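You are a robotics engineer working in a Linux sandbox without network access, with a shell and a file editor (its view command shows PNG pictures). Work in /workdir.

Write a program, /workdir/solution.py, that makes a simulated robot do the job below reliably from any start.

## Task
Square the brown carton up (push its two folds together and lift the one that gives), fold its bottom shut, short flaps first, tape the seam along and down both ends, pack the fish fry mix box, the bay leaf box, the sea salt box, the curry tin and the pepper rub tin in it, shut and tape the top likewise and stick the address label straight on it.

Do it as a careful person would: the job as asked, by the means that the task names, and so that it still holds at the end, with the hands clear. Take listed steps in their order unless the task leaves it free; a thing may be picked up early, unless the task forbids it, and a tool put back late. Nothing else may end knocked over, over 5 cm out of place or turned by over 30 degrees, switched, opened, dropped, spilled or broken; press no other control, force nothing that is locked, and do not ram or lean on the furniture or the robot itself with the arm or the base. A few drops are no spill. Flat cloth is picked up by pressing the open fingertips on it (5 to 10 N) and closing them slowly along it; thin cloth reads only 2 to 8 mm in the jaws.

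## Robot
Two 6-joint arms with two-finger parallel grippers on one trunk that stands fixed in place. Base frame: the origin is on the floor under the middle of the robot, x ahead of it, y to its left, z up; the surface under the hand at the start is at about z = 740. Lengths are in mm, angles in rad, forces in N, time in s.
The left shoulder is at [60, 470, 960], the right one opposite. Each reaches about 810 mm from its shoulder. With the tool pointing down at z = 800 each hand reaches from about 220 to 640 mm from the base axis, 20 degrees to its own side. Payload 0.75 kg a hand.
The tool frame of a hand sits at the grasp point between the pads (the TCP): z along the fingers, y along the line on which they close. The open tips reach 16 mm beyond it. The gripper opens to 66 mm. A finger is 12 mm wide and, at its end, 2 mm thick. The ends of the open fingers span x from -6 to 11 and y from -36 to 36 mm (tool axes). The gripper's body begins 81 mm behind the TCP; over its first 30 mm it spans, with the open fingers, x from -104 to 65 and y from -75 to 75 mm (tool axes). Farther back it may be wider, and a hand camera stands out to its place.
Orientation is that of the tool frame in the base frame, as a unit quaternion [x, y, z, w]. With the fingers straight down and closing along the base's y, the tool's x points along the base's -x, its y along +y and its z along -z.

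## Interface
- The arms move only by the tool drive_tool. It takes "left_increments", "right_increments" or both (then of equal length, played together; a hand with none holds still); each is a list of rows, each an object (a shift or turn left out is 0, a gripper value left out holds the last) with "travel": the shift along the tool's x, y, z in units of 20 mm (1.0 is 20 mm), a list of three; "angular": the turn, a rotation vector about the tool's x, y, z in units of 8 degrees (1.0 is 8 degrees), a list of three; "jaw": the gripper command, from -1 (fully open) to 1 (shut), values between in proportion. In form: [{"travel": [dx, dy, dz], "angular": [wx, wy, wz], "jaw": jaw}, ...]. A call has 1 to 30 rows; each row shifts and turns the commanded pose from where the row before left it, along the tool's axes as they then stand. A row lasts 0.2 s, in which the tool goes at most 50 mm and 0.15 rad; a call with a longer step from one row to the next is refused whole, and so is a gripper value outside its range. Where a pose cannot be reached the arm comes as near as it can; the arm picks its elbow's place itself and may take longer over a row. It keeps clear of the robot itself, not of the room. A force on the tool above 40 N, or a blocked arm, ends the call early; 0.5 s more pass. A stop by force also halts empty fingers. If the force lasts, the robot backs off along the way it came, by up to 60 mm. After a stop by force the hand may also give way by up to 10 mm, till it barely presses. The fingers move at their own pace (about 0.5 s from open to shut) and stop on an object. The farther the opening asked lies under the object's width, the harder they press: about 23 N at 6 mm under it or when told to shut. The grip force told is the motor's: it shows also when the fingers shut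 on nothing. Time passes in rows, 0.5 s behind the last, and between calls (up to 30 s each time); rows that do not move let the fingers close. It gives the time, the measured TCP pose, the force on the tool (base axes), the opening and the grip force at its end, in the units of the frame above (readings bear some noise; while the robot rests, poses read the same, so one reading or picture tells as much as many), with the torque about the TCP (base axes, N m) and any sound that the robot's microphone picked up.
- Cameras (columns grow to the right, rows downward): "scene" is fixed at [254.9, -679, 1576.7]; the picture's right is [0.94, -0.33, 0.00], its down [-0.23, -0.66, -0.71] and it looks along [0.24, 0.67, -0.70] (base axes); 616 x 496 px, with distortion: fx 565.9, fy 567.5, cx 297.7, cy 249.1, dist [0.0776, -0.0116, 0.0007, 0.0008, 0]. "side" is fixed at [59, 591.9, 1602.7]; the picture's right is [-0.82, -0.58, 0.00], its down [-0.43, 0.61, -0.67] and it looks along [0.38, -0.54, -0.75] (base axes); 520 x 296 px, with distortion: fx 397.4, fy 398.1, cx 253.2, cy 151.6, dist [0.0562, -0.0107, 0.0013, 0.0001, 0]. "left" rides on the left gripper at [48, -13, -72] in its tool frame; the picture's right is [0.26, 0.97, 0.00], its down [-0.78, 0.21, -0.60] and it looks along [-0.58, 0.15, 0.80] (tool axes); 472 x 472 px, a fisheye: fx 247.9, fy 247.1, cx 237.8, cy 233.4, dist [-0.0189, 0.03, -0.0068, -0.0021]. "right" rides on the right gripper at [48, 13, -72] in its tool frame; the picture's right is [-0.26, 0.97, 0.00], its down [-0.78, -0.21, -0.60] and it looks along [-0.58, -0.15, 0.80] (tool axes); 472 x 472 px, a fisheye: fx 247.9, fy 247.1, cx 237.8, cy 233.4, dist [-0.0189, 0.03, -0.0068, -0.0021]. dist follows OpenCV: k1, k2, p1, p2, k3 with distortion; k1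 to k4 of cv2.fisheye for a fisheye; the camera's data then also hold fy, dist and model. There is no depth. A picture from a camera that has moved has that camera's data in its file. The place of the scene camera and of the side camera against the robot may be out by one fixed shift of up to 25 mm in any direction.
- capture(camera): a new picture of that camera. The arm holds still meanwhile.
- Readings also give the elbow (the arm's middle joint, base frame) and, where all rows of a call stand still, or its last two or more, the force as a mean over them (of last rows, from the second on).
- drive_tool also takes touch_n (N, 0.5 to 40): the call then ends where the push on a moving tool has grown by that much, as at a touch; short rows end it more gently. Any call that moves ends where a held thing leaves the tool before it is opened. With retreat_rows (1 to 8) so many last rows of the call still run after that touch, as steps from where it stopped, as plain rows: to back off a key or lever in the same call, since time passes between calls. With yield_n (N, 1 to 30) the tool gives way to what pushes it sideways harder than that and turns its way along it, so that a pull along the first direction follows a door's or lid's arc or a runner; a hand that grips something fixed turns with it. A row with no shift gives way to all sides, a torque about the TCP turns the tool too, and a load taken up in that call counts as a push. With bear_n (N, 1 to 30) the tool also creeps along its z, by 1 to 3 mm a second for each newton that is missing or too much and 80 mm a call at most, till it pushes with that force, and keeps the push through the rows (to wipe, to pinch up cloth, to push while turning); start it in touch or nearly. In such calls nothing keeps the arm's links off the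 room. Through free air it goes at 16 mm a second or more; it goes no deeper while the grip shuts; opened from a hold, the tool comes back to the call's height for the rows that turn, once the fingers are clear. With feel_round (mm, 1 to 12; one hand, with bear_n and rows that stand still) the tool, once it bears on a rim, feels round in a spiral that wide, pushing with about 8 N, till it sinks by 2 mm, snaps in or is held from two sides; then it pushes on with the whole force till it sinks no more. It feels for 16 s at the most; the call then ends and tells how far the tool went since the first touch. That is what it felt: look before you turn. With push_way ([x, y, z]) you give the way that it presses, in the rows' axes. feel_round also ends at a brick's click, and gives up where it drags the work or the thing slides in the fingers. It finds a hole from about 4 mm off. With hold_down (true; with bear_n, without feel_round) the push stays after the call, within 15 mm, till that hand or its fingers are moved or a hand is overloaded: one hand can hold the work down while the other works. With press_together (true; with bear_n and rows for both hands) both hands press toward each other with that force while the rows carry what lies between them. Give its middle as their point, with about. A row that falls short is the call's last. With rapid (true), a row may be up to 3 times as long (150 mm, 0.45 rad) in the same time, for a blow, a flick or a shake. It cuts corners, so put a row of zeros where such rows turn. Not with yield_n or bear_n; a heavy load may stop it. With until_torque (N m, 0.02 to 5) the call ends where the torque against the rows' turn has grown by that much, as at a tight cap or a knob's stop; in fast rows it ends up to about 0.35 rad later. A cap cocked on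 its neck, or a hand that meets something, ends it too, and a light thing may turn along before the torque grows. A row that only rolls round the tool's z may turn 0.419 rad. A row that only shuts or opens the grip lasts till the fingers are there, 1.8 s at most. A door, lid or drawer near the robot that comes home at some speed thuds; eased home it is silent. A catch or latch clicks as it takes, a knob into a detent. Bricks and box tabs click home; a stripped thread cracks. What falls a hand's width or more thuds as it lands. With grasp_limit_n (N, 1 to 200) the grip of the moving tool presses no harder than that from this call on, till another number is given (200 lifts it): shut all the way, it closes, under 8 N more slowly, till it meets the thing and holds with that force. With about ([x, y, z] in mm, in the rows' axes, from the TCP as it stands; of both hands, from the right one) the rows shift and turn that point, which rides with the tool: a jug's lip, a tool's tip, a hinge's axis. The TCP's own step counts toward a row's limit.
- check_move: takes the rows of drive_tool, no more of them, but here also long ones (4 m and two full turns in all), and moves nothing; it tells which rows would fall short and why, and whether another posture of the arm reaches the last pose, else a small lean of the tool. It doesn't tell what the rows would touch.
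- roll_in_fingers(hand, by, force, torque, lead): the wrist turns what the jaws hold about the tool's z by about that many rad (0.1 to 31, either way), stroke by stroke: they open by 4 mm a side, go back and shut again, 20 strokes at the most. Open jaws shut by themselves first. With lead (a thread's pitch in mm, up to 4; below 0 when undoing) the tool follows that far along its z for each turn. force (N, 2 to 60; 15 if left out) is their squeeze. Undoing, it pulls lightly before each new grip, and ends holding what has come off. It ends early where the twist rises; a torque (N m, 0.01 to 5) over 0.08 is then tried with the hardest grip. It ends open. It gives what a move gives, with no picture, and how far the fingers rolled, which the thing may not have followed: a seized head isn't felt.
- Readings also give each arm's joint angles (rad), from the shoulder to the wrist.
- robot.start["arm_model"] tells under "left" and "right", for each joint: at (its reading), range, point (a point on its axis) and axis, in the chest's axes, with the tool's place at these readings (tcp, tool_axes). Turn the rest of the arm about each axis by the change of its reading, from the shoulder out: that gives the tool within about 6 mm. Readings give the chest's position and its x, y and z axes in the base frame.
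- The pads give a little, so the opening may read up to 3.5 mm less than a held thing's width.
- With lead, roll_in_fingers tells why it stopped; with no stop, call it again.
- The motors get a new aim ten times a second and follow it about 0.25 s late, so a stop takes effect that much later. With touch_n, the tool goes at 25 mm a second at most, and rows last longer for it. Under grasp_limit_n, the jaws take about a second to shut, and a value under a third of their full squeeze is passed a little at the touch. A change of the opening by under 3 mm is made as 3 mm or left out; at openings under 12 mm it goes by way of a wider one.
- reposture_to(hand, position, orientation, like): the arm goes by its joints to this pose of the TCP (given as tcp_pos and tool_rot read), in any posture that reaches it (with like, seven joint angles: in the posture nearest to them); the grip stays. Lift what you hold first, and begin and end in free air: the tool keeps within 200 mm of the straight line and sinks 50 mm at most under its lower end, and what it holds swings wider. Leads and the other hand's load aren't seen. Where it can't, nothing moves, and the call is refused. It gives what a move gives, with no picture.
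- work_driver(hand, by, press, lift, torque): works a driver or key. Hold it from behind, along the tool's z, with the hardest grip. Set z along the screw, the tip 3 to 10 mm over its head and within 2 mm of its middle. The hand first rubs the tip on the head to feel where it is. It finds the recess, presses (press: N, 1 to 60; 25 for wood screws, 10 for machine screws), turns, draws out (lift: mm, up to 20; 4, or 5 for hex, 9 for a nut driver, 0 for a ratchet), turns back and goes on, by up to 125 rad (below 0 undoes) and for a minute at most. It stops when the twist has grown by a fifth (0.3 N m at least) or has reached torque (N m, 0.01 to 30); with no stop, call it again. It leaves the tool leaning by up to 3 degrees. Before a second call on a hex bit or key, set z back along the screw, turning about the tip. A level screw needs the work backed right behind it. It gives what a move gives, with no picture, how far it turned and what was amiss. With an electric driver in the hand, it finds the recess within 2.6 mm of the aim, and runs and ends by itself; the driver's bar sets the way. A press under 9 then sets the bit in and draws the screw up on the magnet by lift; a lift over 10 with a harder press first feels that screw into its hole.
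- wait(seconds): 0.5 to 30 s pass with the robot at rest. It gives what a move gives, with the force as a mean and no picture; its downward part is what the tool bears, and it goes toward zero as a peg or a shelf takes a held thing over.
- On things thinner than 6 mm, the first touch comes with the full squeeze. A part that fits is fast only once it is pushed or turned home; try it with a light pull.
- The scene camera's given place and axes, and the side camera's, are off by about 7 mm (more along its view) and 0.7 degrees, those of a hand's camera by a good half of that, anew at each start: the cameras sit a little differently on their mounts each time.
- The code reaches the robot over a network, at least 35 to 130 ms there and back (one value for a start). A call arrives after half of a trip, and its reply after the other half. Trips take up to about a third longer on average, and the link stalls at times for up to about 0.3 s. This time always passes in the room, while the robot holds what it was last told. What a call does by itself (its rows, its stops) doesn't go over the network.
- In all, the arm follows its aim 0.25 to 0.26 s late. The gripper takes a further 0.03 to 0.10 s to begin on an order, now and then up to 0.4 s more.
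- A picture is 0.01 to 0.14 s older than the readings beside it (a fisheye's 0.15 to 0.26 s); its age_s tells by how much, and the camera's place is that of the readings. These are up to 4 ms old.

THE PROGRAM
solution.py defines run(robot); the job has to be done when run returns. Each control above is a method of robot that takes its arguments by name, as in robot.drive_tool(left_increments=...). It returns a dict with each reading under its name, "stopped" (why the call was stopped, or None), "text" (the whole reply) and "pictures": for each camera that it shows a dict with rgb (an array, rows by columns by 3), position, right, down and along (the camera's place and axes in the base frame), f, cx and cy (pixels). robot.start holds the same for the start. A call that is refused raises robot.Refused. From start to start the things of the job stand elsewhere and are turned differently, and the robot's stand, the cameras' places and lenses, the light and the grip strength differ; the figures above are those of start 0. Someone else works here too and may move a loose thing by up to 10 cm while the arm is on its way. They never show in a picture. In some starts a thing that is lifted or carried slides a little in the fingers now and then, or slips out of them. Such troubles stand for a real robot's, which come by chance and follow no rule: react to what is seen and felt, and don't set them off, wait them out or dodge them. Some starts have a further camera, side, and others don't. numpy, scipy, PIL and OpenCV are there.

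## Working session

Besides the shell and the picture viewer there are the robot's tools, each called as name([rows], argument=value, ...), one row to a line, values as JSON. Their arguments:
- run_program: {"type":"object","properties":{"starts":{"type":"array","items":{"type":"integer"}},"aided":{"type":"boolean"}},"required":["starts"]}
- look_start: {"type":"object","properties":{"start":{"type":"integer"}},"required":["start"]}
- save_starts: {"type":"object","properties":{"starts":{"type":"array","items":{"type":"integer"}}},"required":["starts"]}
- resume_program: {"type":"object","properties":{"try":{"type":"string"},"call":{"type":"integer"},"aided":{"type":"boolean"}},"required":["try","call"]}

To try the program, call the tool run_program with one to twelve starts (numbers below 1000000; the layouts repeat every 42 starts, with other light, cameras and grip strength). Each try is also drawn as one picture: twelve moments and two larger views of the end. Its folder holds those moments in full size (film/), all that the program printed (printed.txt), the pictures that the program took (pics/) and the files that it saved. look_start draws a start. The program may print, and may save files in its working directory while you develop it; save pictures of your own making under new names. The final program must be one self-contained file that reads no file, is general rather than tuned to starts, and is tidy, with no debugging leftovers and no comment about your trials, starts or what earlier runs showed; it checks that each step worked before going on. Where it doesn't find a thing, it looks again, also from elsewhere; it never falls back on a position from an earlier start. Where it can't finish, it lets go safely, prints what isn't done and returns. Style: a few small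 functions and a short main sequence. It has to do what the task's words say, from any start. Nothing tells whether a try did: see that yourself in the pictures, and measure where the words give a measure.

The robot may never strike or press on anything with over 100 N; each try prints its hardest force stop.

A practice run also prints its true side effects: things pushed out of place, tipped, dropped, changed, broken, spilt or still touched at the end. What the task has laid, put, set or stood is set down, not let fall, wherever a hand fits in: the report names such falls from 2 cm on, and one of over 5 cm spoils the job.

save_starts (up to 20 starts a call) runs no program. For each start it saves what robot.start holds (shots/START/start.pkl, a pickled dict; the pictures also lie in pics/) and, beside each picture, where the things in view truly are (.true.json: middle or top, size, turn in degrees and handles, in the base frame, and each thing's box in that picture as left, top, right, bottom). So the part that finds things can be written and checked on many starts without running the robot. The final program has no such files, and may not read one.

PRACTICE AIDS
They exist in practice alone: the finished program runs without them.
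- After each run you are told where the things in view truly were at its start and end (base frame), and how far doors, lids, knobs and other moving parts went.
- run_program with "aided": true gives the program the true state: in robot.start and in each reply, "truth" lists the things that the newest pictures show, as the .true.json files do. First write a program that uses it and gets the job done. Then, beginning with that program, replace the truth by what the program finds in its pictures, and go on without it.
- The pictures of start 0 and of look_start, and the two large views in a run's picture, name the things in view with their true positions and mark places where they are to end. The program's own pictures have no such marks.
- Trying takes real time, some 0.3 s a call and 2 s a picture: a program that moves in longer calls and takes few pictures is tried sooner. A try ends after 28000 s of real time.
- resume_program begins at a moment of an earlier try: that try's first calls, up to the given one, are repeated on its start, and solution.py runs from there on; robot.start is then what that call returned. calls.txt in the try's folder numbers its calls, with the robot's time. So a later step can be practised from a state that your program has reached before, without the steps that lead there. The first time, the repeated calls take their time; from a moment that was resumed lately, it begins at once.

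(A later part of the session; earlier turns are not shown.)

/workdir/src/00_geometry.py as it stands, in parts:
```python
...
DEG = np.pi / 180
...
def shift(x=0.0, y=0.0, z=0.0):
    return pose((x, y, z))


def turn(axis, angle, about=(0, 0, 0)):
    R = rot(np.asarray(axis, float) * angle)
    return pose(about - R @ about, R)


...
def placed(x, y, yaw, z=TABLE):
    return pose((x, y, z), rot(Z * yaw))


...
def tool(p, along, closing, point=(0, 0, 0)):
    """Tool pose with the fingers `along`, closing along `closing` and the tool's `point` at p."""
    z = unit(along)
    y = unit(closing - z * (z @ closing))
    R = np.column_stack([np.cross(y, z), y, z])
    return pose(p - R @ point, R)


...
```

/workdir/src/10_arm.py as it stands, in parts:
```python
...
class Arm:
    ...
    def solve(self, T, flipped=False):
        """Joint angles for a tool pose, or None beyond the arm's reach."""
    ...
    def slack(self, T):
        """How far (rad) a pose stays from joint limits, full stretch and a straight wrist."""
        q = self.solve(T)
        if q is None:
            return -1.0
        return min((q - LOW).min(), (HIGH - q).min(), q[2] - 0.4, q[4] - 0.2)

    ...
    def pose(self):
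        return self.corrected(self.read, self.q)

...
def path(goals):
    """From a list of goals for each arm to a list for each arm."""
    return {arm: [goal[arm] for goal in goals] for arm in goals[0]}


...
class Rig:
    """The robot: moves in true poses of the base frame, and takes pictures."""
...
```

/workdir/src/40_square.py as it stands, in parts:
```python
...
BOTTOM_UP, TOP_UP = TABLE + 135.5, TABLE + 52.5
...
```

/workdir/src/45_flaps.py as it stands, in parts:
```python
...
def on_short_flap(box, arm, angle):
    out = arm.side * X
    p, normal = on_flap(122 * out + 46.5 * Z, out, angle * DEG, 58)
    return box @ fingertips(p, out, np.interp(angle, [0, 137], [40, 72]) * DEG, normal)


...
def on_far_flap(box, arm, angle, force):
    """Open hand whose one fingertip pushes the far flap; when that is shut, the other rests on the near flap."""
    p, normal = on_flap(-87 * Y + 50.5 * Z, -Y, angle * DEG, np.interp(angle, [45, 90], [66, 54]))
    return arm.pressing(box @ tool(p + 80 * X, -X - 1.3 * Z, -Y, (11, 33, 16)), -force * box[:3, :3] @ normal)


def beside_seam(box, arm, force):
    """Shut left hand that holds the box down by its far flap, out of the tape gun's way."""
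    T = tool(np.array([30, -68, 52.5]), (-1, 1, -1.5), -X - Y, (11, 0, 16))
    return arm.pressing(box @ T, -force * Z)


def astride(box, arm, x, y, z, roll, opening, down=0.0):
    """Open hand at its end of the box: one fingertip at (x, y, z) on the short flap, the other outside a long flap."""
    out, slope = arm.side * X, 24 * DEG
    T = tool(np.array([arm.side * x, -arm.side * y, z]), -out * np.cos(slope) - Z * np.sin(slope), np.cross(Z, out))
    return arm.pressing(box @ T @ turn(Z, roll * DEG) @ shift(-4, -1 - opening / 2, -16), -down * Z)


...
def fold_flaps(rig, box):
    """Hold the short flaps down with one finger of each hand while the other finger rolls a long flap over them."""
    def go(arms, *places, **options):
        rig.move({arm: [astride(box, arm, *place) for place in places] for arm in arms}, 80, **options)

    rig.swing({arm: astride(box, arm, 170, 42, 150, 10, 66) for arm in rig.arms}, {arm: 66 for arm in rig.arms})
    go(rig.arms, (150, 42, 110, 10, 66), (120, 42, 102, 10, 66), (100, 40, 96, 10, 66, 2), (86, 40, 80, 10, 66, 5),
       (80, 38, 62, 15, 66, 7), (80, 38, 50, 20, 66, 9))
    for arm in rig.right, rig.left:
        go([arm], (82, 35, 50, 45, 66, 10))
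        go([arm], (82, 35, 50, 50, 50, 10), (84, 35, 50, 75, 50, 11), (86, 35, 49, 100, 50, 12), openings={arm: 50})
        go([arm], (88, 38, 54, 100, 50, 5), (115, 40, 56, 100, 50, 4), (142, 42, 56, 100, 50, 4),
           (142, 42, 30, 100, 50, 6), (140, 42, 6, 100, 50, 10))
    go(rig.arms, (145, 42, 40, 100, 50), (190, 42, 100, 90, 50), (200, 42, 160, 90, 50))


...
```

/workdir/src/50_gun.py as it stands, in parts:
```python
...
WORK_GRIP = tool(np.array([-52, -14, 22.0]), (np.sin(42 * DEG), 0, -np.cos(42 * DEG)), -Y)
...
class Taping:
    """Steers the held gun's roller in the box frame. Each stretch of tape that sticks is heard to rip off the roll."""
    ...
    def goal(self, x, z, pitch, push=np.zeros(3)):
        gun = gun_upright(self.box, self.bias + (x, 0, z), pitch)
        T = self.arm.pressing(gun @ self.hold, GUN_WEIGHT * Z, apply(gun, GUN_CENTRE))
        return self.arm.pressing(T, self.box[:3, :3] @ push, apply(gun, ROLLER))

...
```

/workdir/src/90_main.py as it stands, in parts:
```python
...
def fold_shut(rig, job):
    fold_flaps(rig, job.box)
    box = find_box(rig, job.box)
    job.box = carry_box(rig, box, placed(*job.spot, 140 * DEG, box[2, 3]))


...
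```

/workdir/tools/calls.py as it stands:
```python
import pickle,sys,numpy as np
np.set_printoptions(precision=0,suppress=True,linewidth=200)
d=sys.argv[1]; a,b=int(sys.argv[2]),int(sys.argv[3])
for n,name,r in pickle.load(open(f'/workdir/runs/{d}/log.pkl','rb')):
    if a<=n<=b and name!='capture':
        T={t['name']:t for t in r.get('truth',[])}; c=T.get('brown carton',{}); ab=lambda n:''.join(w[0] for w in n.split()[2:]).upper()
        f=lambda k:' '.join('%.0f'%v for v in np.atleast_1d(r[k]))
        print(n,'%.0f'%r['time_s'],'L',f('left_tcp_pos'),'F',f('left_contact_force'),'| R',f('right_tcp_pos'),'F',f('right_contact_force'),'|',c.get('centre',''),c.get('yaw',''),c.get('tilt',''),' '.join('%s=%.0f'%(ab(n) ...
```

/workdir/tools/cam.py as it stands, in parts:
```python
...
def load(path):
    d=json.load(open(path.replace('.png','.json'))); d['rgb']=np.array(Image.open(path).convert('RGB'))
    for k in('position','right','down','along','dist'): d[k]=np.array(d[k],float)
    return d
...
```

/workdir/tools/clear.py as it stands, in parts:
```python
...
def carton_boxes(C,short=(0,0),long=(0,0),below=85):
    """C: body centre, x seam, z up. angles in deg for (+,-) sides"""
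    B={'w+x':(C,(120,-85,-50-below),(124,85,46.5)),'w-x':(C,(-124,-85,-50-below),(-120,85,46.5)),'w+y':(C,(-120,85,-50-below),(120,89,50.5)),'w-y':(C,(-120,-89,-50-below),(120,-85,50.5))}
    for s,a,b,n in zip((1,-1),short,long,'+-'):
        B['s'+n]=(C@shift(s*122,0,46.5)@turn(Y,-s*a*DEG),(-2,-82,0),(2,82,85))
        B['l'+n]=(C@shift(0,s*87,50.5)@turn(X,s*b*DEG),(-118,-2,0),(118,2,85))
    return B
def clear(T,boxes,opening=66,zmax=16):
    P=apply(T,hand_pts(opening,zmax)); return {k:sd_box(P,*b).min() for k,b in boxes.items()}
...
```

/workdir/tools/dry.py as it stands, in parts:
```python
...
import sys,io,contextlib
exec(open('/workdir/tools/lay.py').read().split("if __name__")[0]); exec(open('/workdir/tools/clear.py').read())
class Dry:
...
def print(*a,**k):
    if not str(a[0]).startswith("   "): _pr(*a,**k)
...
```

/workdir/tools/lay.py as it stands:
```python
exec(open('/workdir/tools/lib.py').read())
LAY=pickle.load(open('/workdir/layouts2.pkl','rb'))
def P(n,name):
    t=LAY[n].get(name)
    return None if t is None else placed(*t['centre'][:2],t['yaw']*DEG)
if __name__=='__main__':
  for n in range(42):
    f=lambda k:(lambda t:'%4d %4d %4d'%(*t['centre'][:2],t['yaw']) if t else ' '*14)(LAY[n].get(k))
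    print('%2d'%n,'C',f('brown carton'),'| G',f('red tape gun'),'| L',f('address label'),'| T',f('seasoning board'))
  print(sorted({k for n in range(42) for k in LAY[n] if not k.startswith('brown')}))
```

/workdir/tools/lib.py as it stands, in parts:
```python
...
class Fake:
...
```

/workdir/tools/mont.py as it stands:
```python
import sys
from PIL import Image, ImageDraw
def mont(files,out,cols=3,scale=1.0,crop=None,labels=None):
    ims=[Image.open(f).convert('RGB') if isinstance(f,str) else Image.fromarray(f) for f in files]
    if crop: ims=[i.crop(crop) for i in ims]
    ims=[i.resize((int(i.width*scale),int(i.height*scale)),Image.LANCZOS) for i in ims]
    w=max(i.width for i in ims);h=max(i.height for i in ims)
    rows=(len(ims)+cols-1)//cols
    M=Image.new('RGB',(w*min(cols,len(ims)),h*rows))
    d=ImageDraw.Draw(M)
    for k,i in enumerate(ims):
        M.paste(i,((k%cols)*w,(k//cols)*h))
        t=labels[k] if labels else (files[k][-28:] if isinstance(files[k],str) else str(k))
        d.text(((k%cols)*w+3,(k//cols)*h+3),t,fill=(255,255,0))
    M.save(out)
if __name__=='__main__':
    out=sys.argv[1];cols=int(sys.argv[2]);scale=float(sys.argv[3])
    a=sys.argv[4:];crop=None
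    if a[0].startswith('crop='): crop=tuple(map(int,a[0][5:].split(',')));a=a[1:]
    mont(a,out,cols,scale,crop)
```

```bash
cd /workdir; for s in 54 71 77; do echo == $s; grep -v "CHECK\|crack\|^   line" runs/081_start$s/out.txt | cut -c1-130| tail -n +7 | head -60; done
```

```text
== 54
73 stand span 357 l th60 c[421  10 889] ax[-0.19, 0.1, 0.98]
74 stand span 327 l th78 c[372  26 888] ax[-0.25, -0.01, 0.97]
75 stand span 188 l th135 c[384  22 883] ax[-0.14, 0.02, 0.99]
76 stand span 357 l th91 c[359  26 876] ax[0.0, 0.0, 1.0]
77 stand span 408 l th91 c[359  26 876] ax[0.0, 0.0, 1.0]
81 box (365 -100 95)->(367 -95 93) C [279.7, -101.5, 876.0] -86.0 90 BBF=-1 LBF=4 LW=91
83 prefo span 257 l th89 c[365  28 876] ax[0.0, 0.0, 1.0]
88 box (367 -95 93)->(371 -94 93) C [283.7, -96.5, 876.0] -87.0 90 BBF=-1 LBF=40 LW=89 RBF=38 RTF=-1
  [93] STOPPED stopped in row 10 (right hand): the force on the tool passed its limit at 4
93 FAILED C [309.7, -109.5, 876.0] -85.0 91 BBF=-1 FBF=41 LBF=88 LW=91 RBF=88
<run_path>.Failed: stopped in row 10 (right hand): the force on the tool passed its limit at 45 N (the readings are from after the

min slack {'calibrateR': (0.14, 0)}
== 71
73 stand span 356 l th60 c[460   8 881] ax[0.01, 0.09, 1.0]
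74 stand span 323 l th78 c[416  26 885] ax[-0.19, -0.01, 0.98]
75 stand span 186 l th135 c[439  18 880] ax[-0.07, 0.01, 1.0]
76 stand span 356 l th93 c[409  24 876] ax[0.0, 0.0, 1.0]
77 stand span 411 l th93 c[409  24 876] ax[0.0, 0.0, 1.0]
81 box (415 -100 95)->(415 -98 92) C [328.2, -106.4, 876.0] -87.0 90 BBF=-1 LBF=5 LW=93 RTF=-1
83 prefo span 255 l th90 c[411  27 876] ax[0.0, 0.0, 1.0]
88 box (415 -98 92)->(416 -95 92) C [329.2, -99.4, 876.0] -88.0 90 BBF=-1 LBF=37 LW=90 RBF=39 RTF=-1
102 box (416 -95 92)->(423 -102 98) C [337.2, -115.4, 876.0] -82.0 90 BBF=29 FBF=50 LBF=86 LW=91 RBF=88
111 box (415 -100 140)->(417 -95 138) C [360.2, -160.4, 876.0] -42.0 90 BBF=29 FBF=48 LBF=86 LW=91 RBF=88
118 box (417 -95 138)->(420 -92 138) C [362.2, -157.4, 876.0] -42.0 90 BBF=90 FBF=90 FTF=-2 LBF=90 LW=91 RBF=90
   no gun in truth
129 [-148   16  110] F0 true [-147    2    6] rot [0 0] sl 0.8 
131 [-136   16  110] F3 true [-141    6   15] rot [-1  1] sl 0.8 RIP 1
132 [-148   16  110] F0 true [-142    0   28] rot [0 1] sl 0.8 
133 [-148   44  110] F0 true [-144   -1   60] rot [0 0] sl 0.7 
135 [-136   44  110] F3 true [-140    2   31] rot [0 1] sl 0.8 RIP 2
136 [-148   44  110] F0 true [-144   -1   41] rot [1 0] sl 0.7 
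137 [-146   78  100] F0 true [-148    1   61] rot [1 1] sl 0.7 
138 [-110   76   90] F0 true [-113    0   67] rot [0 1] sl 0.7 
140 [-110   64   90] F3 true [-112    1   67] rot [0 0] sl 0.7 RIP 3
141 [-90  64  90] F6 true [-94  -1  66] rot [0 0] sl 0.6 RIP 4
142 [-70  64  90] F6 true [-69   0  66] rot [ 0 -1] sl 0.6 RIP 5
143 [-50  64  90] F6 true [-48   0  67] rot [ 0 -1] sl 0.6 RIP 6
144 [-30  64  90] F6 true [-29   1  67] rot [ 0 -1] sl 0.6 RIP 7
145 [-30  80  90] F0 true [-21   6  75] rot [ 0 -1] sl 0.6 RIP 8
149 [-10  64  90] F6 true [-7  1 67] rot [ 1 -1] sl 0.6 
150 [-10  64  90] F8 true [-6  0 66] rot [ 0 -1] sl 0.6 
151 [-10  64  90] F11 true [-5  1 67] rot [ 0 -2] sl 0.6 
152 [10 64 90] F6 true [16  2 67] rot [ 0 -1] sl 0.5 RIP 9
153 [30 64 90] F6 true [35  2 67] rot [ 0 -2] sl 0.5 RIP 10
154 [50 64 90] F6 true [54  4 66] rot [ 0 -1] sl 0.5 RIP 11
155 [70 64 90] F6 true [75  3 66] rot [ 0 -1] sl 0.5 RIP 12
156 [90 64 90] F6 true [95  5 67] rot [ 0 -2] sl 0.6 RIP 13
157 [110  64  90] F6 true [114   6  66] rot [ 0 -1] sl 0.6 RIP 14
158 [110  80  90] F0 true [119   4  80] rot [ 0 -1] sl 0.6 
159 [150  65  35] F0 true [158   1  65] rot [ 1 -2] sl 0.5 
160 [148  44  35] F0 true [156   2  49] rot [ 1 -1] sl 0.5 
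162 [136  44  35] F3 true [141  -1  45] rot [ 0 -1] sl 0.6 RIP 15
163 [148  44  35] F0 true [141  -2  48] rot [0 0] sl 0.5 
164 [148  16  35] F0 true [142  -3  24] rot [0 0] sl 0.5 
166 [136  16  35] F3 true [140  -1   7] rot [0 0] sl 0.5 RIP 16
167 [148  16  35] F0 true [148   0  11] rot [ 0 -1] sl 0.5 
168 [175  15  45] F0 true [175   5  -3] rot [0 0] sl 0.6 
169 [190  45  70] F0 true [193   2  30] rot [ 0 -1] sl 0.7 
170 [195  85  80] F0 true [197   5  63] rot [-1  0] sl 0.7 
  [171] heard: snap
171 [195 125  80] F0 true [202   4 120] rot [-1 -1] sl 0.5 
172 [-100  190   90] F0 true [-96  -5 190] rot [-1  0] sl 0.2 
183 box (420 -92 138)->(415 -81 137) C [356.2, -145.4, 876.0] -43.0 90 BBF=90 FBF=90 LBF=90 LW=91 RBF=90
193 box (415 -80 72)->(412 -77 67) C [491.2, -112.4, 792.0] -113.0 90 LW=90 RBF=90
202 box (415 -40 102)->(422 -37 100) C [507.2, -22.4, 792.0] -79.0 90 LBF=90 LW=90
204 gun (428 -465 -35) -> (431 -461 -32)
min slack {'calibrateL': (0.11, 26), 'mvR': (0.13, 171)}
== 77
75 stand span 359 l th59 c[460   8 884] ax[-0.06, 0.09, 0.99]
76 stand span 330 l th76 c[411  22 888] ax[-0.24, -0.02, 0.97]
77 stand span 216 l th123 c[487   8 884] ax[-0.18, 0.07, 0.98]
78 stand span 360 l th91 c[407  21 876] ax[0.0, 0.0, 1.0]
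79 stand span 410 l th91 c[407  21 876] ax[0.0, 0.0, 1.0]
83 box (415 -100 95)->(415 -100 94) C [328.3, -107.4, 876.0] -86.0 90 BBF=-1 LBF=4 LW=91 RTF=-1
85 prefo span 256 l th90 c[408  23 876] ax[0.0, 0.0, 1.0]
90 box (415 -100 94)->(417 -98 94) C [330.3, -103.4, 876.0] -86.0 90 BBF=-1 LBF=37 LW=90 RBF=40 RTF=-1
104 box (417 -98 94)->(422 -107 98) C [336.3, -121.4, 876.0] -82.0 90 BBF=29 FBF=50 LBF=87 LW=91 RBF=88 RTF=-1
113 box (415 -100 140)->(416 -99 137) C [358.3, -163.4, 876.0] -43.0 90 BBF=29 FBF=49 LBF=86 LW=91 RBF=88
120 box (416 -99 137)->(421 -93 137) C [363.3, -157.4, 876.0] -43.0 90 BBF=90 FBF=90 FTF=-3 LBF=90 LW=91 RBF=90
   no gun in truth
131 [-148   16  110] F0 true [-152   10    5] rot [-1  1] sl 0.8 
133 [-136   16  110] F3 true [-140    1   10] rot [0 1] sl 0.8 RIP 1
134 [-148   16  110] F0 true [-142   -8   27] rot [1 2] sl 0.7 
135 [-148   44  110] F0 true [-142   -8   54] rot [0 1] sl 0.6 
137 [-136   44  110] F3 true [-140    3   35] rot [0 1] sl 0.7 RIP 2
138 [-148   44  110] F0 true [-145    2   45] rot [0 1] sl 0.7 
139 [-146   78  100] F0 true [-146    2   63] rot [1 0] sl 0.7 
140 [-110   76   90] F0 true [-110    0   69] rot [1 0] sl 0.7 
142 [-110   64   90] F3 true [-113    2   67] rot [0 0] sl 0.8 RIP 3
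143 [-90  64  90] F6 true [-98   2  66] rot [0 0] sl 0.7 RIP 4
144 [-70  64  90] F6 true [-74   0  66] rot [0 0] sl 0.7 RIP 5
145 [-50  64  90] F6 true [-52   4  66] rot [0 0] sl 0.7 RIP 6
146 [-30  64  90] F6 true [-29   0  66] rot [ 1 -1] sl 0.7 RIP 7
147 [-30  80  90] F0 true [-22   5  78] rot [ 0 -1] sl 0.7 
151 [-10  64  90] F6 true [-7  2 67] rot [ 0 -1] sl 0.7 RIP 8
152 [10 64 90] F6 true [12  0 66] rot [ 0 -1] sl 0.7 RIP 9
153 [30 64 90] F6 true [33  1 66] rot [ 0 -1] sl 0.7 RIP 10
154 [50 64 90] F6 true [50  2 66] rot [0 0] sl 0.7 RIP 11
155 [70 64 90] F6 true [72  5 66] rot [0 0] sl 0.7 RIP 12
156 [90 64 90] F6 true [92  6 66] rot [ 0 -1] sl 0.7 RIP 13
157 [110  64  90] F6 true [112   4  66] rot [ 0 -1] sl 0.7 RIP 14
158 [110  80  90] F0 true [121   4  81] rot [ 0 -1] sl 0.7 
159 [150  65  35] F0 true [159  -3  64] rot [ 2 -1] sl 0.1 
160 [148  44  35] F0 true [155  -3  31] rot [ 3 -1] sl 0.3 
162 [136  44  35] F3 true [126   1  69] rot [0 0] sl 0.1 
163 [136  44  35] F5 true [115   0  72] rot [-1  0] sl 0.1 
164 [136  44  35] F7 true [105  -2  76] rot [0 0] sl 0.1 
165 [136  44  35] F9 true [93 -2 80] rot [0 0] sl 0.1 
  [166] heard: snap
166 [136  44  35] F11 true [83 -5 80] rot [0 0] sl 0.1 
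166 FAILED C [359.3, -148.4, 876.0] -45.0 90 BBF=90 FBF=90 LBF=90 LW=91 RBF=90
<run_path>.Failed: the right arm cannot reach [ 216.  115. 1093.]

min slack {'calibrateL': (0.09, 12), 'mvR': (0.09, 158)}
```

```bash
cd /workdir
grep CHECK runs/081_start71/out.txt; python3 tools/calls.py 081_start54 89 93; python3 tools/calls.py 081_start71 89 98; python3 - <<'E'
import pickle,numpy as np
np.set_printoptions(precision=2,suppress=True,linewidth=200)
for d in('081_start77','081_start71'):
  for n,name,r in pickle.load(open(f'/workdir/runs/{d}/log.pkl','rb')):
    if 158<=n<=164 and name!='capture': print(n,np.round(r['right_tcp_pos']),np.delete(r['right_joint angles'],2),np.round(r['right_contact_force']))
E
python3 tools/mont.py v/a.png 2 0.8 runs/081_start54/film/11*.png runs/081_start77/film/11*.png
```

```text
== CHECKPOINT 0 looking round call 42 t 56.2
== CHECKPOINT 1 making room call 52 t 70.6
== CHECKPOINT 2 squaring the carton up call 88 t 138.1
== CHECKPOINT 3 folding the bottom shut call 111 t 188.6
== CHECKPOINT 4 taping the bottom call 179 t 301.6
== CHECKPOINT 5 turning the carton over call 202 t 347.5
== CHECKPOINT 6 putting the tape gun back call 214 t 365.4
== CHECKPOINT end call 214 t 365.4
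89 148 L 446 103 1044 F 1 -1 4 | R 316 -283 1050 F 1 0 3 | [284.0, -95.0, 876.0] -87.0 90 BBF=-1 LBF=40 LW=89 RBF=38 RTF=-1 
90 151 L 457 18 952 F -10 14 26 | R 328 -196 951 F -1 -5 17 | [293.0, -95.0, 876.0] -87.0 90 BBF=-1 LBF=89 LW=89 RBF=90 
91 152 L 457 18 952 F -9 13 24 | R 339 -191 965 F 2 -0 16 | [292.0, -95.0, 876.0] -87.0 90 BBF=-1 FBF=12 LBF=89 LW=89 RBF=86 
92 155 L 460 18 952 F -5 10 22 | R 357 -187 964 F -3 1 16 | [296.0, -95.0, 876.0] -87.0 90 BBF=-1 FBF=53 LBF=89 LW=89 RBF=90 
93 158 L 465 18 952 F 1 -1 2 | R 362 -239 964 F 0 0 3 | [310.0, -108.0, 876.0] -85.0 91 BBF=-1 FBF=41 LBF=88 LW=91 RBF=88 
89 144 L 473 91 1041 F 1 -1 3 | R 332 -277 1024 F 1 1 3 | [325.0, -97.0, 876.0] -88.0 90 BBF=-1 LBF=37 LW=90 RBF=39 RTF=-1 
90 147 L 484 6 946 F -8 11 22 | R 333 -189 930 F -2 -3 18 | [331.0, -97.0, 876.0] -88.0 90 BBF=-1 LBF=89 LW=90 RBF=90 
91 149 L 483 5 946 F -8 10 22 | R 345 -183 943 F 1 -2 18 | [331.0, -97.0, 876.0] -88.0 90 BBF=-1 FBF=9 LBF=89 LW=90 RBF=87 
92 152 L 485 5 946 F -6 7 22 | R 366 -179 942 F -2 1 18 | [333.0, -97.0, 876.0] -88.0 90 BBF=-1 FBF=54 LBF=89 LW=90 RBF=90 
93 154 L 482 2 946 F -3 6 20 | R 362 -234 900 F 2 0 16 | [336.0, -107.0, 876.0] -85.0 90 BBF=-1 FBF=90 LBF=90 LW=91 RBF=90 RTF=-1 
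94 156 L 472 -4 958 F 2 2 24 | R 363 -234 900 F 3 2 14 | [337.0, -107.0, 876.0] -85.0 90 BBF=13 FBF=90 LBF=90 LW=91 RBF=90 RTF=-1 
95 159 L 443 -7 958 F 4 -3 22 | R 362 -234 900 F 2 2 14 | [335.0, -108.0, 876.0] -85.0 90 BBF=59 FBF=90 LBF=91 LW=91 RBF=90 RTF=-1 
96 161 L 446 51 912 F -4 8 16 | R 362 -233 900 F 2 1 14 | [333.0, -108.0, 876.0] -84.0 90 FBF=90 LBF=90 LW=92 RBF=90 
97 165 L 442 109 1055 F -0 -0 -5 | R 363 -293 1047 F -0 0 -5 | [333.0, -113.0, 876.0] -82.0 90 BBF=29 FBF=50 LBF=86 LW=91 RBF=88 
98 172 L 349 107 1078 F -1 1 -5 | R 341 -286 1079 F 1 -0 -4 | [333.0, -113.0, 876.0] -82.0 90 BBF=29 FBF=50 LBF=86 LW=91 RBF=88 
158 [ 358.  -13. 1149.] [ 1.05  0.16  1.28 -0.2   0.91  0.28] [ -3.  -5. -10.]
159 [ 204.  130. 1077.] [ 1.64  0.91  0.47 -1.15  1.54  0.25] [  2. -19.  -8.]
160 [ 203.  132. 1038.] [ 1.64  0.91  0.6  -1.16  1.5   0.34] [-1. 25. -3.]
162 [ 229.  116. 1075.] [ 1.6   0.91  0.48 -1.17  1.57  0.22] [  0. -19.  -7.]
163 [ 239.  112. 1076.] [ 1.58  0.91  0.48 -1.18  1.58  0.21] [  0. -17.  -8.]
164 [ 248.  109. 1077.] [ 1.57  0.91  0.48 -1.19  1.58  0.2 ] [-0.  5. -1.]
158 [ 350.  -20. 1138.] [ 1.07  0.09  1.43 -0.26  0.79  0.25] [-2. -6. -9.]
159 [ 188.  117. 1080.] [ 1.67  0.7   0.89 -1.25  1.4   0.42] [  1. -16.  -6.]
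160 [ 188.  117. 1062.] [ 1.67  0.7   0.95 -1.25  1.38  0.48] [-1.  2. -1.]
162 [ 202.  113. 1057.] [ 1.65  0.7   0.98 -1.27  1.37  0.46] [-4. 11. -2.]
163 [ 203.  116. 1060.] [ 1.65  0.72  0.93 -1.27  1.39  0.45] [  2. -14.  -8.]
164 [ 203.  117. 1035.] [ 1.65  0.74  0.97 -1.27  1.37  0.52] [ 0.  0. -1.]
```

View /workdir/v/a.png

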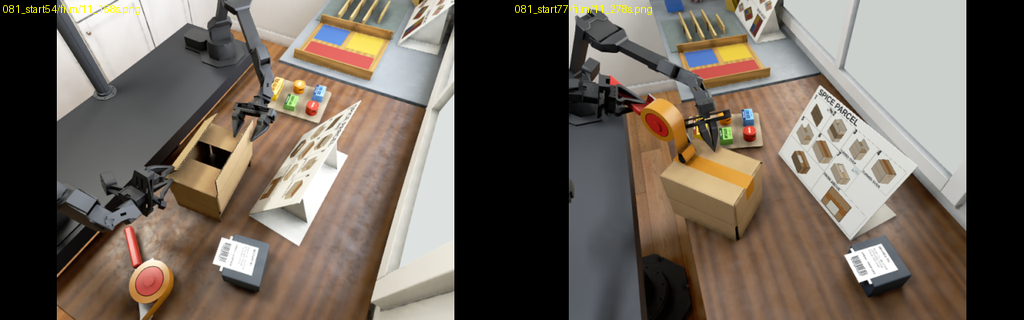

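```bash
cd /workdir; cat > /tmp/a.py <<'E'
exec(open('/workdir/tools/lib.py').read())
rig=Rig(Fake(0)); L,R=rig.arms
for z in (BOTTOM_UP,TOP_UP):
 for x in (365,415):
  for y in(-100,-125,-150):
    o=[]
    for az in(130,140,148):
        b=placed(x,y,az*DEG,z); t=Taping(rig,b,WORK_GRIP)
        q=R.solve(t.goal(150,65,35)); P=[(-175,90,110),(-148,16,110),(-110,64,90),(0,64,90),(110,80,90),(135,82,60),(150,65,35),(148,16,35),(175,15,45),(195,125,80)]
        sl=[R.slack(t.goal(*p)) for p in P]
        ls=min(L.slack(beside_seam(b,L,9)),*[L.slack(on_far_flap(b,L,a,5)) for a in(0,45,90)])
        o.append('az%d elb %.2f sl %.2f@%d L %.2f'%(az,q[2] if q is not None else -1,min(sl),np.argmin(sl),ls))
    print(z,x,y,' | '.join(o))
E
python3 /tmp/a.py
```

```text
875.5 365 -100 az130 elb -1.00 sl -1.00@6 L 0.40 | az140 elb 0.98 sl 0.53@3 L 0.50 | az148 elb 1.33 sl 0.28@0 L 0.37
875.5 365 -125 az130 elb 0.59 sl 0.19@6 L 0.45 | az140 elb 1.16 sl 0.53@3 L 0.52 | az148 elb 1.46 sl 0.31@0 L 0.39
875.5 365 -150 az130 elb 0.88 sl 0.48@6 L 0.44 | az140 elb 1.31 sl 0.54@3 L 0.54 | az148 elb 1.58 sl 0.34@0 L 0.42
875.5 415 -100 az130 elb -1.00 sl -1.00@6 L 0.42 | az140 elb 1.03 sl 0.22@0 L 0.52 | az148 elb 1.37 sl -1.00@0 L 0.47
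875.5 415 -125 az130 elb 0.63 sl 0.23@6 L 0.36 | az140 elb 1.20 sl 0.25@0 L 0.49 | az148 elb 1.50 sl -1.00@0 L 0.50
875.5 415 -150 az130 elb 0.91 sl 0.51@6 L 0.24 | az140 elb 1.35 sl 0.26@0 L 0.41 | az148 elb 1.62 sl -1.00@0 L 0.46
792.5 365 -100 az130 elb 0.54 sl 0.14@6 L 0.19 | az140 elb 1.16 sl 0.26@3 L 0.33 | az148 elb 1.47 sl 0.31@4 L 0.20
792.5 365 -125 az130 elb 0.86 sl 0.25@3 L 0.25 | az140 elb 1.32 sl 0.26@3 L 0.36 | az148 elb 1.60 sl 0.30@4 L 0.22
792.5 365 -150 az130 elb 1.08 sl 0.24@3 L 0.31 | az140 elb 1.46 sl 0.27@3 L 0.38 | az148 elb 1.72 sl 0.30@4 L 0.24
792.5 415 -100 az130 elb 0.59 sl 0.19@6 L 0.21 | az140 elb 1.20 sl 0.31@3 L 0.32 | az148 elb 1.52 sl 0.15@0 L 0.31
792.5 415 -125 az130 elb 0.89 sl 0.26@3 L 0.27 | az140 elb 1.36 sl 0.31@3 L 0.39 | az148 elb 1.64 sl 0.20@0 L 0.33
792.5 415 -150 az130 elb 1.10 sl 0.25@3 L 0.18 | az140 elb 1.50 sl 0.30@4 L 0.32 | az148 elb 1.76 sl 0.23@0 L 0.36
```

```bash
cd /workdir; python3 - <<'E'
p='/workdir/src/45_flaps.py'; s=open(p).read()
s=s.replace("roll, opening, down=0.0):","roll, opening, down=0.0, slope=24):").replace("""    out, slope = arm.side * X, 24 * DEG
    T = tool(np.array([arm.side * x, -arm.side * y, z]), -out * np.cos(slope) - Z * np.sin(slope), np.cross(Z, out))""","""    out = arm.side * X
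    T = tool(np.array([arm.side * x, -arm.side * y, z]), -out - Z * np.tan(slope * DEG), np.cross(Z, out))""")
s=s.replace("""        go([arm], (88, 38, 54, 100, 50, 5), (115, 40, 56, 100, 50, 4), (142, 42, 56, 100, 50, 4),
           (142, 42, 30, 100, 50, 6), (140, 42, 6, 100, 50, 10))
    go(rig.arms, (145, 42, 40, 100, 50), (190, 42, 100, 90, 50), (200, 42, 160, 90, 50))""","""        go([arm], (88, 38, 54, 100, 50, 5), (112, 40, 56, 100, 50, 3, 32))
        go([arm], (130, 42, 57, 100, 66, 2, 42), (150, 42, 57, 100, 66, 3, 45), (148, 42, 30, 100, 66, 6, 45),
           (146, 42, 5, 100, 66, 10, 45), openings={arm: 66})
    go(rig.arms, (150, 42, 40, 100, 66, 0, 45), (180, 42, 100, 90, 66, 0, 40), (190, 42, 160, 90, 66, 0, 35))""")
open(p,'w').write(s)
p='/workdir/src/90_main.py'; s=open(p).read()
s=s.replace("placed(*job.spot, 140 * DEG, box[2, 3])","placed(min(job.spot[0], 400), -125, 143 * DEG, box[2, 3])")
open(p,'w').write(s)
E
python3 tools/dry.py
```

```text
time 281
fold_flaps:72R 41 {0: '0.00 +6', 1: '0.00 +6', 2: '0.00 +6', 4: '0.00 +6'} keep-out 0 {}
fold_flaps:74R 41 {0: '0.05 +6', 1: '0.05 +6', 2: '0.05 +6', 4: '0.05 +6'} keep-out 0 {}
near feel_table:50L {(29, 'season'): 4, (3, 'pepper'): 7, (40, 'season'): 7}
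```

```bash
cd /workdir; python3 - <<'E'
p='/workdir/src/45_flaps.py'; s=open(p).read()
s=s.replace("""(130, 42, 57, 100, 66, 2, 42), (150, 42, 57, 100, 66, 3, 45), (148, 42, 30, 100, 66, 6, 45),
           (146, 42, 5, 100, 66, 10, 45)""","""(130, 36, 57, 90, 66, 2, 42), (150, 28, 57, 84, 66, 3, 45), (148, 26, 30, 84, 66, 6, 45),
           (146, 26, 5, 84, 66, 10, 45)""").replace("(150, 42, 40, 100, 66, 0, 45), (180, 42, 100, 90, 66, 0, 40), (190, 42, 160, 90, 66, 0, 35)","(150, 26, 40, 84, 66, 0, 45), (180, 36, 100, 84, 66, 0, 40), (190, 42, 160, 84, 66, 0, 35)")
open(p,'w').write(s)
E
python3 tools/dry.py; python3 tools/mont.py v/a.png 2 1.6 start0/pics/000_left.png start0/pics/000_side.png; python3 - <<'E'
import json
for t in json.load(open('/workdir/start0/pics/000_scene.true.json'))if __import__('os').path.exists('/workdir/start0/pics/000_scene.true.json') else json.load(open('/workdir/shots/0/pics/000_scene.true.json')):
    if not t['name'].startswith('brown carton ') or 'inside' in t['name']: print(t)
E
cat tools/clear.py
```

```text
time 282
near feel_table:50L {(29, 'season'): 4, (3, 'pepper'): 7, (40, 'season'): 7}
# offline clearance model (exec after lib.py)
def box_pts(lo,hi,step=7):
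    g=[np.linspace(a,b,max(2,int(np.ceil((b-a)/step))+1)) for a,b in zip(lo,hi)]
    P=np.stack(np.meshgrid(*g,indexing='ij'),-1).reshape(-1,3)
    return P[((P==np.array(lo))|(P==np.array(hi))).any(1)]
BODY=[((-30,-76,-106),(25,76,-77)),((35,-25,-111),(65,25,-62)),((-104,-28,-132),(-58,28,-90)),((-60,-35,-135),(35,35,-100)),((-28,-28,-215),(28,28,-135))]
_body=np.vstack([box_pts(a,b,9) for a,b in BODY])
def finger_pts(opening,zmax=16):
    P=[]
    for z in np.arange(zmax,-78,-4.):
        x0,x1=np.interp(-z,[-16,60,78],[-3,-28,-28]),np.interp(-z,[-16,60,78],[11,33,25])
        t=np.interp(-z,[-16,6,40],[2.5,7,26])
        for x in np.linspace(x0,x1,5):
            for s in(1,-1): P+=[(x,s*opening/2,z),(x,s*(opening/2+t),z)]
    return np.array(P)
def hand_pts(opening,zmax=16): return np.vstack([finger_pts(opening,zmax),_body])
def sd_box(P,T,lo,hi):
    Q=apply(inv(T),P); d=np.maximum(np.array(lo)-Q,Q-np.array(hi))
    return np.linalg.norm(np.maximum(d,0),axis=1)+np.minimum(d.max(1),0)
def carton_boxes(C,short=(0,0),long=(0,0),below=85):
    """C: body centre, x seam, z up. angles in deg for (+,-) sides"""
    B={'w+x':(C,(120,-85,-50-below),(124,85,46.5)),'w-x':(C,(-124,-85,-50-below),(-120,85,46.5)),'w+y':(C,(-120,85,-50-below),(120,89,50.5)),'w-y':(C,(-120,-89,-50-below),(120,-85,50.5))}
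    for s,a,b,n in zip((1,-1),short,long,'+-'):
        B['s'+n]=(C@shift(s*122,0,46.5)@turn(Y,-s*a*DEG),(-2,-82,0),(2,82,85))
        B['l'+n]=(C@shift(0,s*87,50.5)@turn(X,s*b*DEG),(-118,-2,0),(118,2,85))
    return B
def clear(T,boxes,opening=66,zmax=16):
    P=apply(T,hand_pts(opening,zmax)); return {k:sd_box(P,*b).min() for k,b in boxes.items()}
def hands_clear(A,B,oa=66,ob=66):
    P=apply(A,hand_pts(oa)); Q=apply(B,hand_pts(ob))
    from scipy.spatial import cKDTree
    return cKDTree(P).query(Q)[0].min()
rig0=Rig(Fake(27)); AL,AR=rig0.armsTraceback (most recent call last):
  File "<stdin>", line 3, in <module>
TypeError: string indices must be integers, not 'str'
```

```bash
cd /workdir; python3 - <<'E'
import json
d=json.load(open('/workdir/shots/0/pics/000_scene.true.json'))
print(type(d), list(d)[:5])
for t in d.get('things',d) if isinstance(d,dict) else d:
    if isinstance(t,dict) and (not t['name'].startswith('brown carton ') or 'inside' in t['name']): print(t)
E
python3 tools/mont.py v/a.png 2 2.0 crop=120,60,420,300 $(ls runs/081_start71/pics/*_left.png | tail -2) ; ls runs/081_start71/pics | wc -l;  python3 tools/mont.py v/b.png 2 1.2 runs/081_start71/film/11*.png
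```

```text
<class 'dict'> ['time_s', 'things']
{'name': 'brown carton', 'centre': [369.0, -12.0, 742.0], 'size': [240.0, 101.0, 4.0], 'yaw': -65.0, 'tilt': 0, 'foot_top_z': [740.0, 743.0]}
{'name': 'fish fry mix box', 'centre': [594.0, 417.0, 772.0], 'size': [115.0, 55.0, 40.0], 'yaw': -20.0, 'tilt': 0, 'foot_top_z': [752.0, 792.0], 'box': [255, 138, 303, 165]}
{'name': 'brown carton inside', 'top': [329.0, -30.0, 828.0], 'size': [228.0, 158.0], 'yaw': -65.0}
{'name': 'bay leaf box', 'centre': [510.0, 344.0, 767.0], 'size': [70.0, 50.0, 30.0], 'yaw': -20.0, 'tilt': 0, 'foot_top_z': [752.0, 782.0], 'box': [240, 166, 270, 190]}
{'name': 'sea salt box', 'centre': [568.0, 217.0, 769.0], 'size': [70.0, 45.0, 35.0], 'yaw': -20.0, 'tilt': 0, 'foot_top_z': [752.0, 787.0], 'box': [280, 192, 312, 217]}
{'name': 'curry tin', 'centre': [607.0, 304.0, 772.0], 'size': [53.0, 53.0, 40.0], 'yaw': -23.0, 'tilt': 0, 'foot_top_z': [752.0, 792.0], 'box': [288, 164, 312, 191]}
{'name': 'pepper rub tin', 'centre': [471.0, 258.0, 772.0], 'size': [53.0, 53.0, 40.0], 'yaw': -23.0, 'tilt': 0, 'foot_top_z': [752.0, 792.0], 'box': [236, 188, 260, 217]}
{'name': 'address label', 'centre': [654.0, -401.0, 815.0], 'size': [76.0, 114.0, 0.0], 'yaw': -87.0, 'tilt': 0, 'foot_top_z': [814.0, 816.0], 'box': [449, 396, 553, 474]}
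104
```

View /workdir/v/b.png

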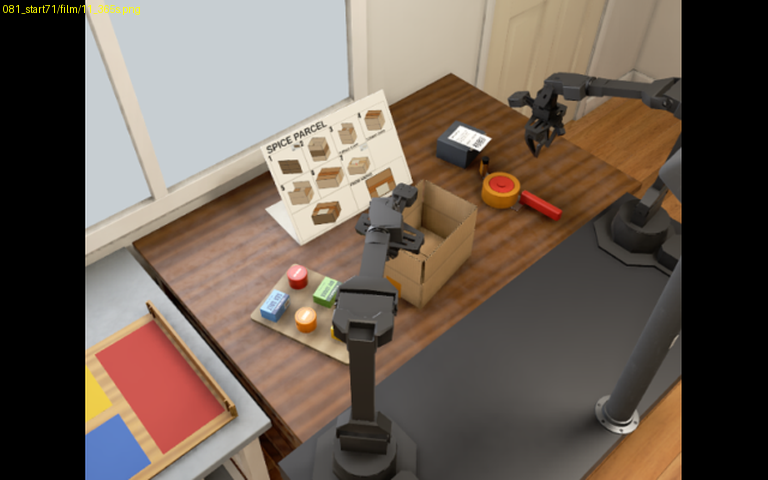

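```bash
cd /workdir; cat > /tmp/a.py <<'E'
exec(open('/workdir/tools/lay.py').read().split("if __name__")[0]); exec(open('/workdir/tools/clear.py').read())
from scipy.optimize import minimize
S=np.array([60,470]); D={}
for n,l in LAY.items() if isinstance(LAY,dict) else enumerate(LAY):
    for k,t in l.items():
        if k.endswith(('box','tin')): D.setdefault(k,[]).append((round(np.hypot(*(t['centre'][:2]-S))),n,t['centre'][:2],t['yaw']))
for k,v in D.items(): v.sort(); print(k,len(v),v[:2],v[-4:])
C=pose((0,0,TOP_UP)); B=carton_boxes(C,below=0)
def grip(size,off,lean,depth):
    return tool(np.array([off,0,size[2]-depth]),(-np.sin(lean*DEG),0,-np.cos(lean*DEG)),-Y,(4,0,10))
def put(size,x,y,tilt):
    e=np.array([0,-np.sign(y)*size[1]/2,0]); return pose((x,y,748))@turn(X,np.sign(y)*tilt*DEG,e)
plan=[('tin',(53,53,40),-74,-50,0,32,24),('tin',(53,53,40),-6,-50,0,10,24),('bay',(70,50,30),72,-50,-22,0,24),('fish',(115,55,40),-48,42,14,18,19),('salt',(70,45,35),62,42,-16,0,19)]
for name,size,x,y,off,lean,tilt in plan:
    def cl(y,tilt,lean,show=False):
        T=put(size,x,y,tilt)@grip(size,off,lean,14)
        c={}
        for dz in range(0,200,12):
            for k,v in clear(shift(z=dz)@T,B,size[1]+(9 if dz<45 else 9)).items(): c[k]=min(v,c.get(k,99))
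        return c if show else min(c.values())
    best=max(((cl(yy,tilt,lean),yy) for yy in np.arange(y-10,y+11,2)))
    print(name,best,{k:round(v) for k,v in cl(best[1],tilt,lean,1).items() if v<20})
    h=np.array(size)/2; B[name+str(x)]=(pose((x,best[1],748)),(-h[0],-h[1],0),(h[0],h[1],size[2]))
E
python3 /tmp/a.py
```

```text
fish fry mix box 42 [(276, 14, [323.0, 385.0], 75.0), (297, 3, [338.0, 365.0], 6.0)] [(546, 10, [601.0, 400.0], -75.0), (553, 36, [566.0, 247.0], -123.0), (564, 19, [622.0, 418.0], -88.0), (597, 24, [604.0, 224.0], -96.0)]
bay leaf box 42 [(297, 17, [343.0, 380.0], -13.0), (297, 38, [335.0, 358.0], -20.0)] [(539, 35, [533.0, 212.0], 79.0), (570, 7, [607.0, 311.0], 103.0), (572, 28, [612.0, 320.0], 79.0), (607, 5, [625.0, 249.0], 99.0)]
sea salt box 42 [(272, 22, [332.0, 473.0], -174.0), (277, 37, [325.0, 391.0], -89.0)] [(617, 35, [650.0, 290.0], 79.0), (623, 7, [682.0, 429.0], 103.0), (658, 5, [709.0, 361.0], 99.0), (673, 28, [729.0, 397.0], 79.0)]
curry tin 42 [(290, 22, [335.0, 378.0], -177.0), (304, 4, [362.0, 434.0], -180.0)] [(532, 7, [589.0, 414.0], 100.0), (566, 5, [614.0, 353.0], 96.0), (572, 0, [607.0, 304.0], -23.0), (579, 28, [637.0, 422.0], 76.0)]
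pepper rub tin 42 [(270, 37, [329.0, 496.0], -92.0), (307, 38, [295.0, 272.0], -23.0)] [(631, 35, [625.0, 188.0], 76.0), (657, 7, [701.0, 325.0], 100.0), (667, 28, [704.0, 295.0], 76.0), (694, 5, [720.0, 257.0], 96.0)]
tin (np.float64(3.9195585906420263), np.int64(-50)) {'w+y': 11, 'w-y': 8, 'l+': 5, 's-': 7, 'l-': 4}
tin (np.float64(7.802026457097227), np.int64(-54)) {'w+y': 15, 'w-y': 10, 'l+': 8, 'l-': 8}
bay (np.float64(9.0), np.int64(-50)) {'w+x': 9, 'w+y': 11, 'w-y': 12, 's+': 9, 'l+': 10, 'l-': 10, 'tin-6': 18}
fish (np.float64(5.24685590721381), np.int64(42)) {'w+y': 11, 'w-y': 15, 'l+': 6, 's-': 14, 'l-': 6, 'tin-74': 10, 'tin-6': 5}
salt (np.float64(7.527780984840206), np.int64(42)) {'w+x': 13, 'w+y': 17, 'w-y': 14, 's+': 13, 'l+': 8, 'l-': 9, 'tin-6': 10, 'bay72': 15}
```

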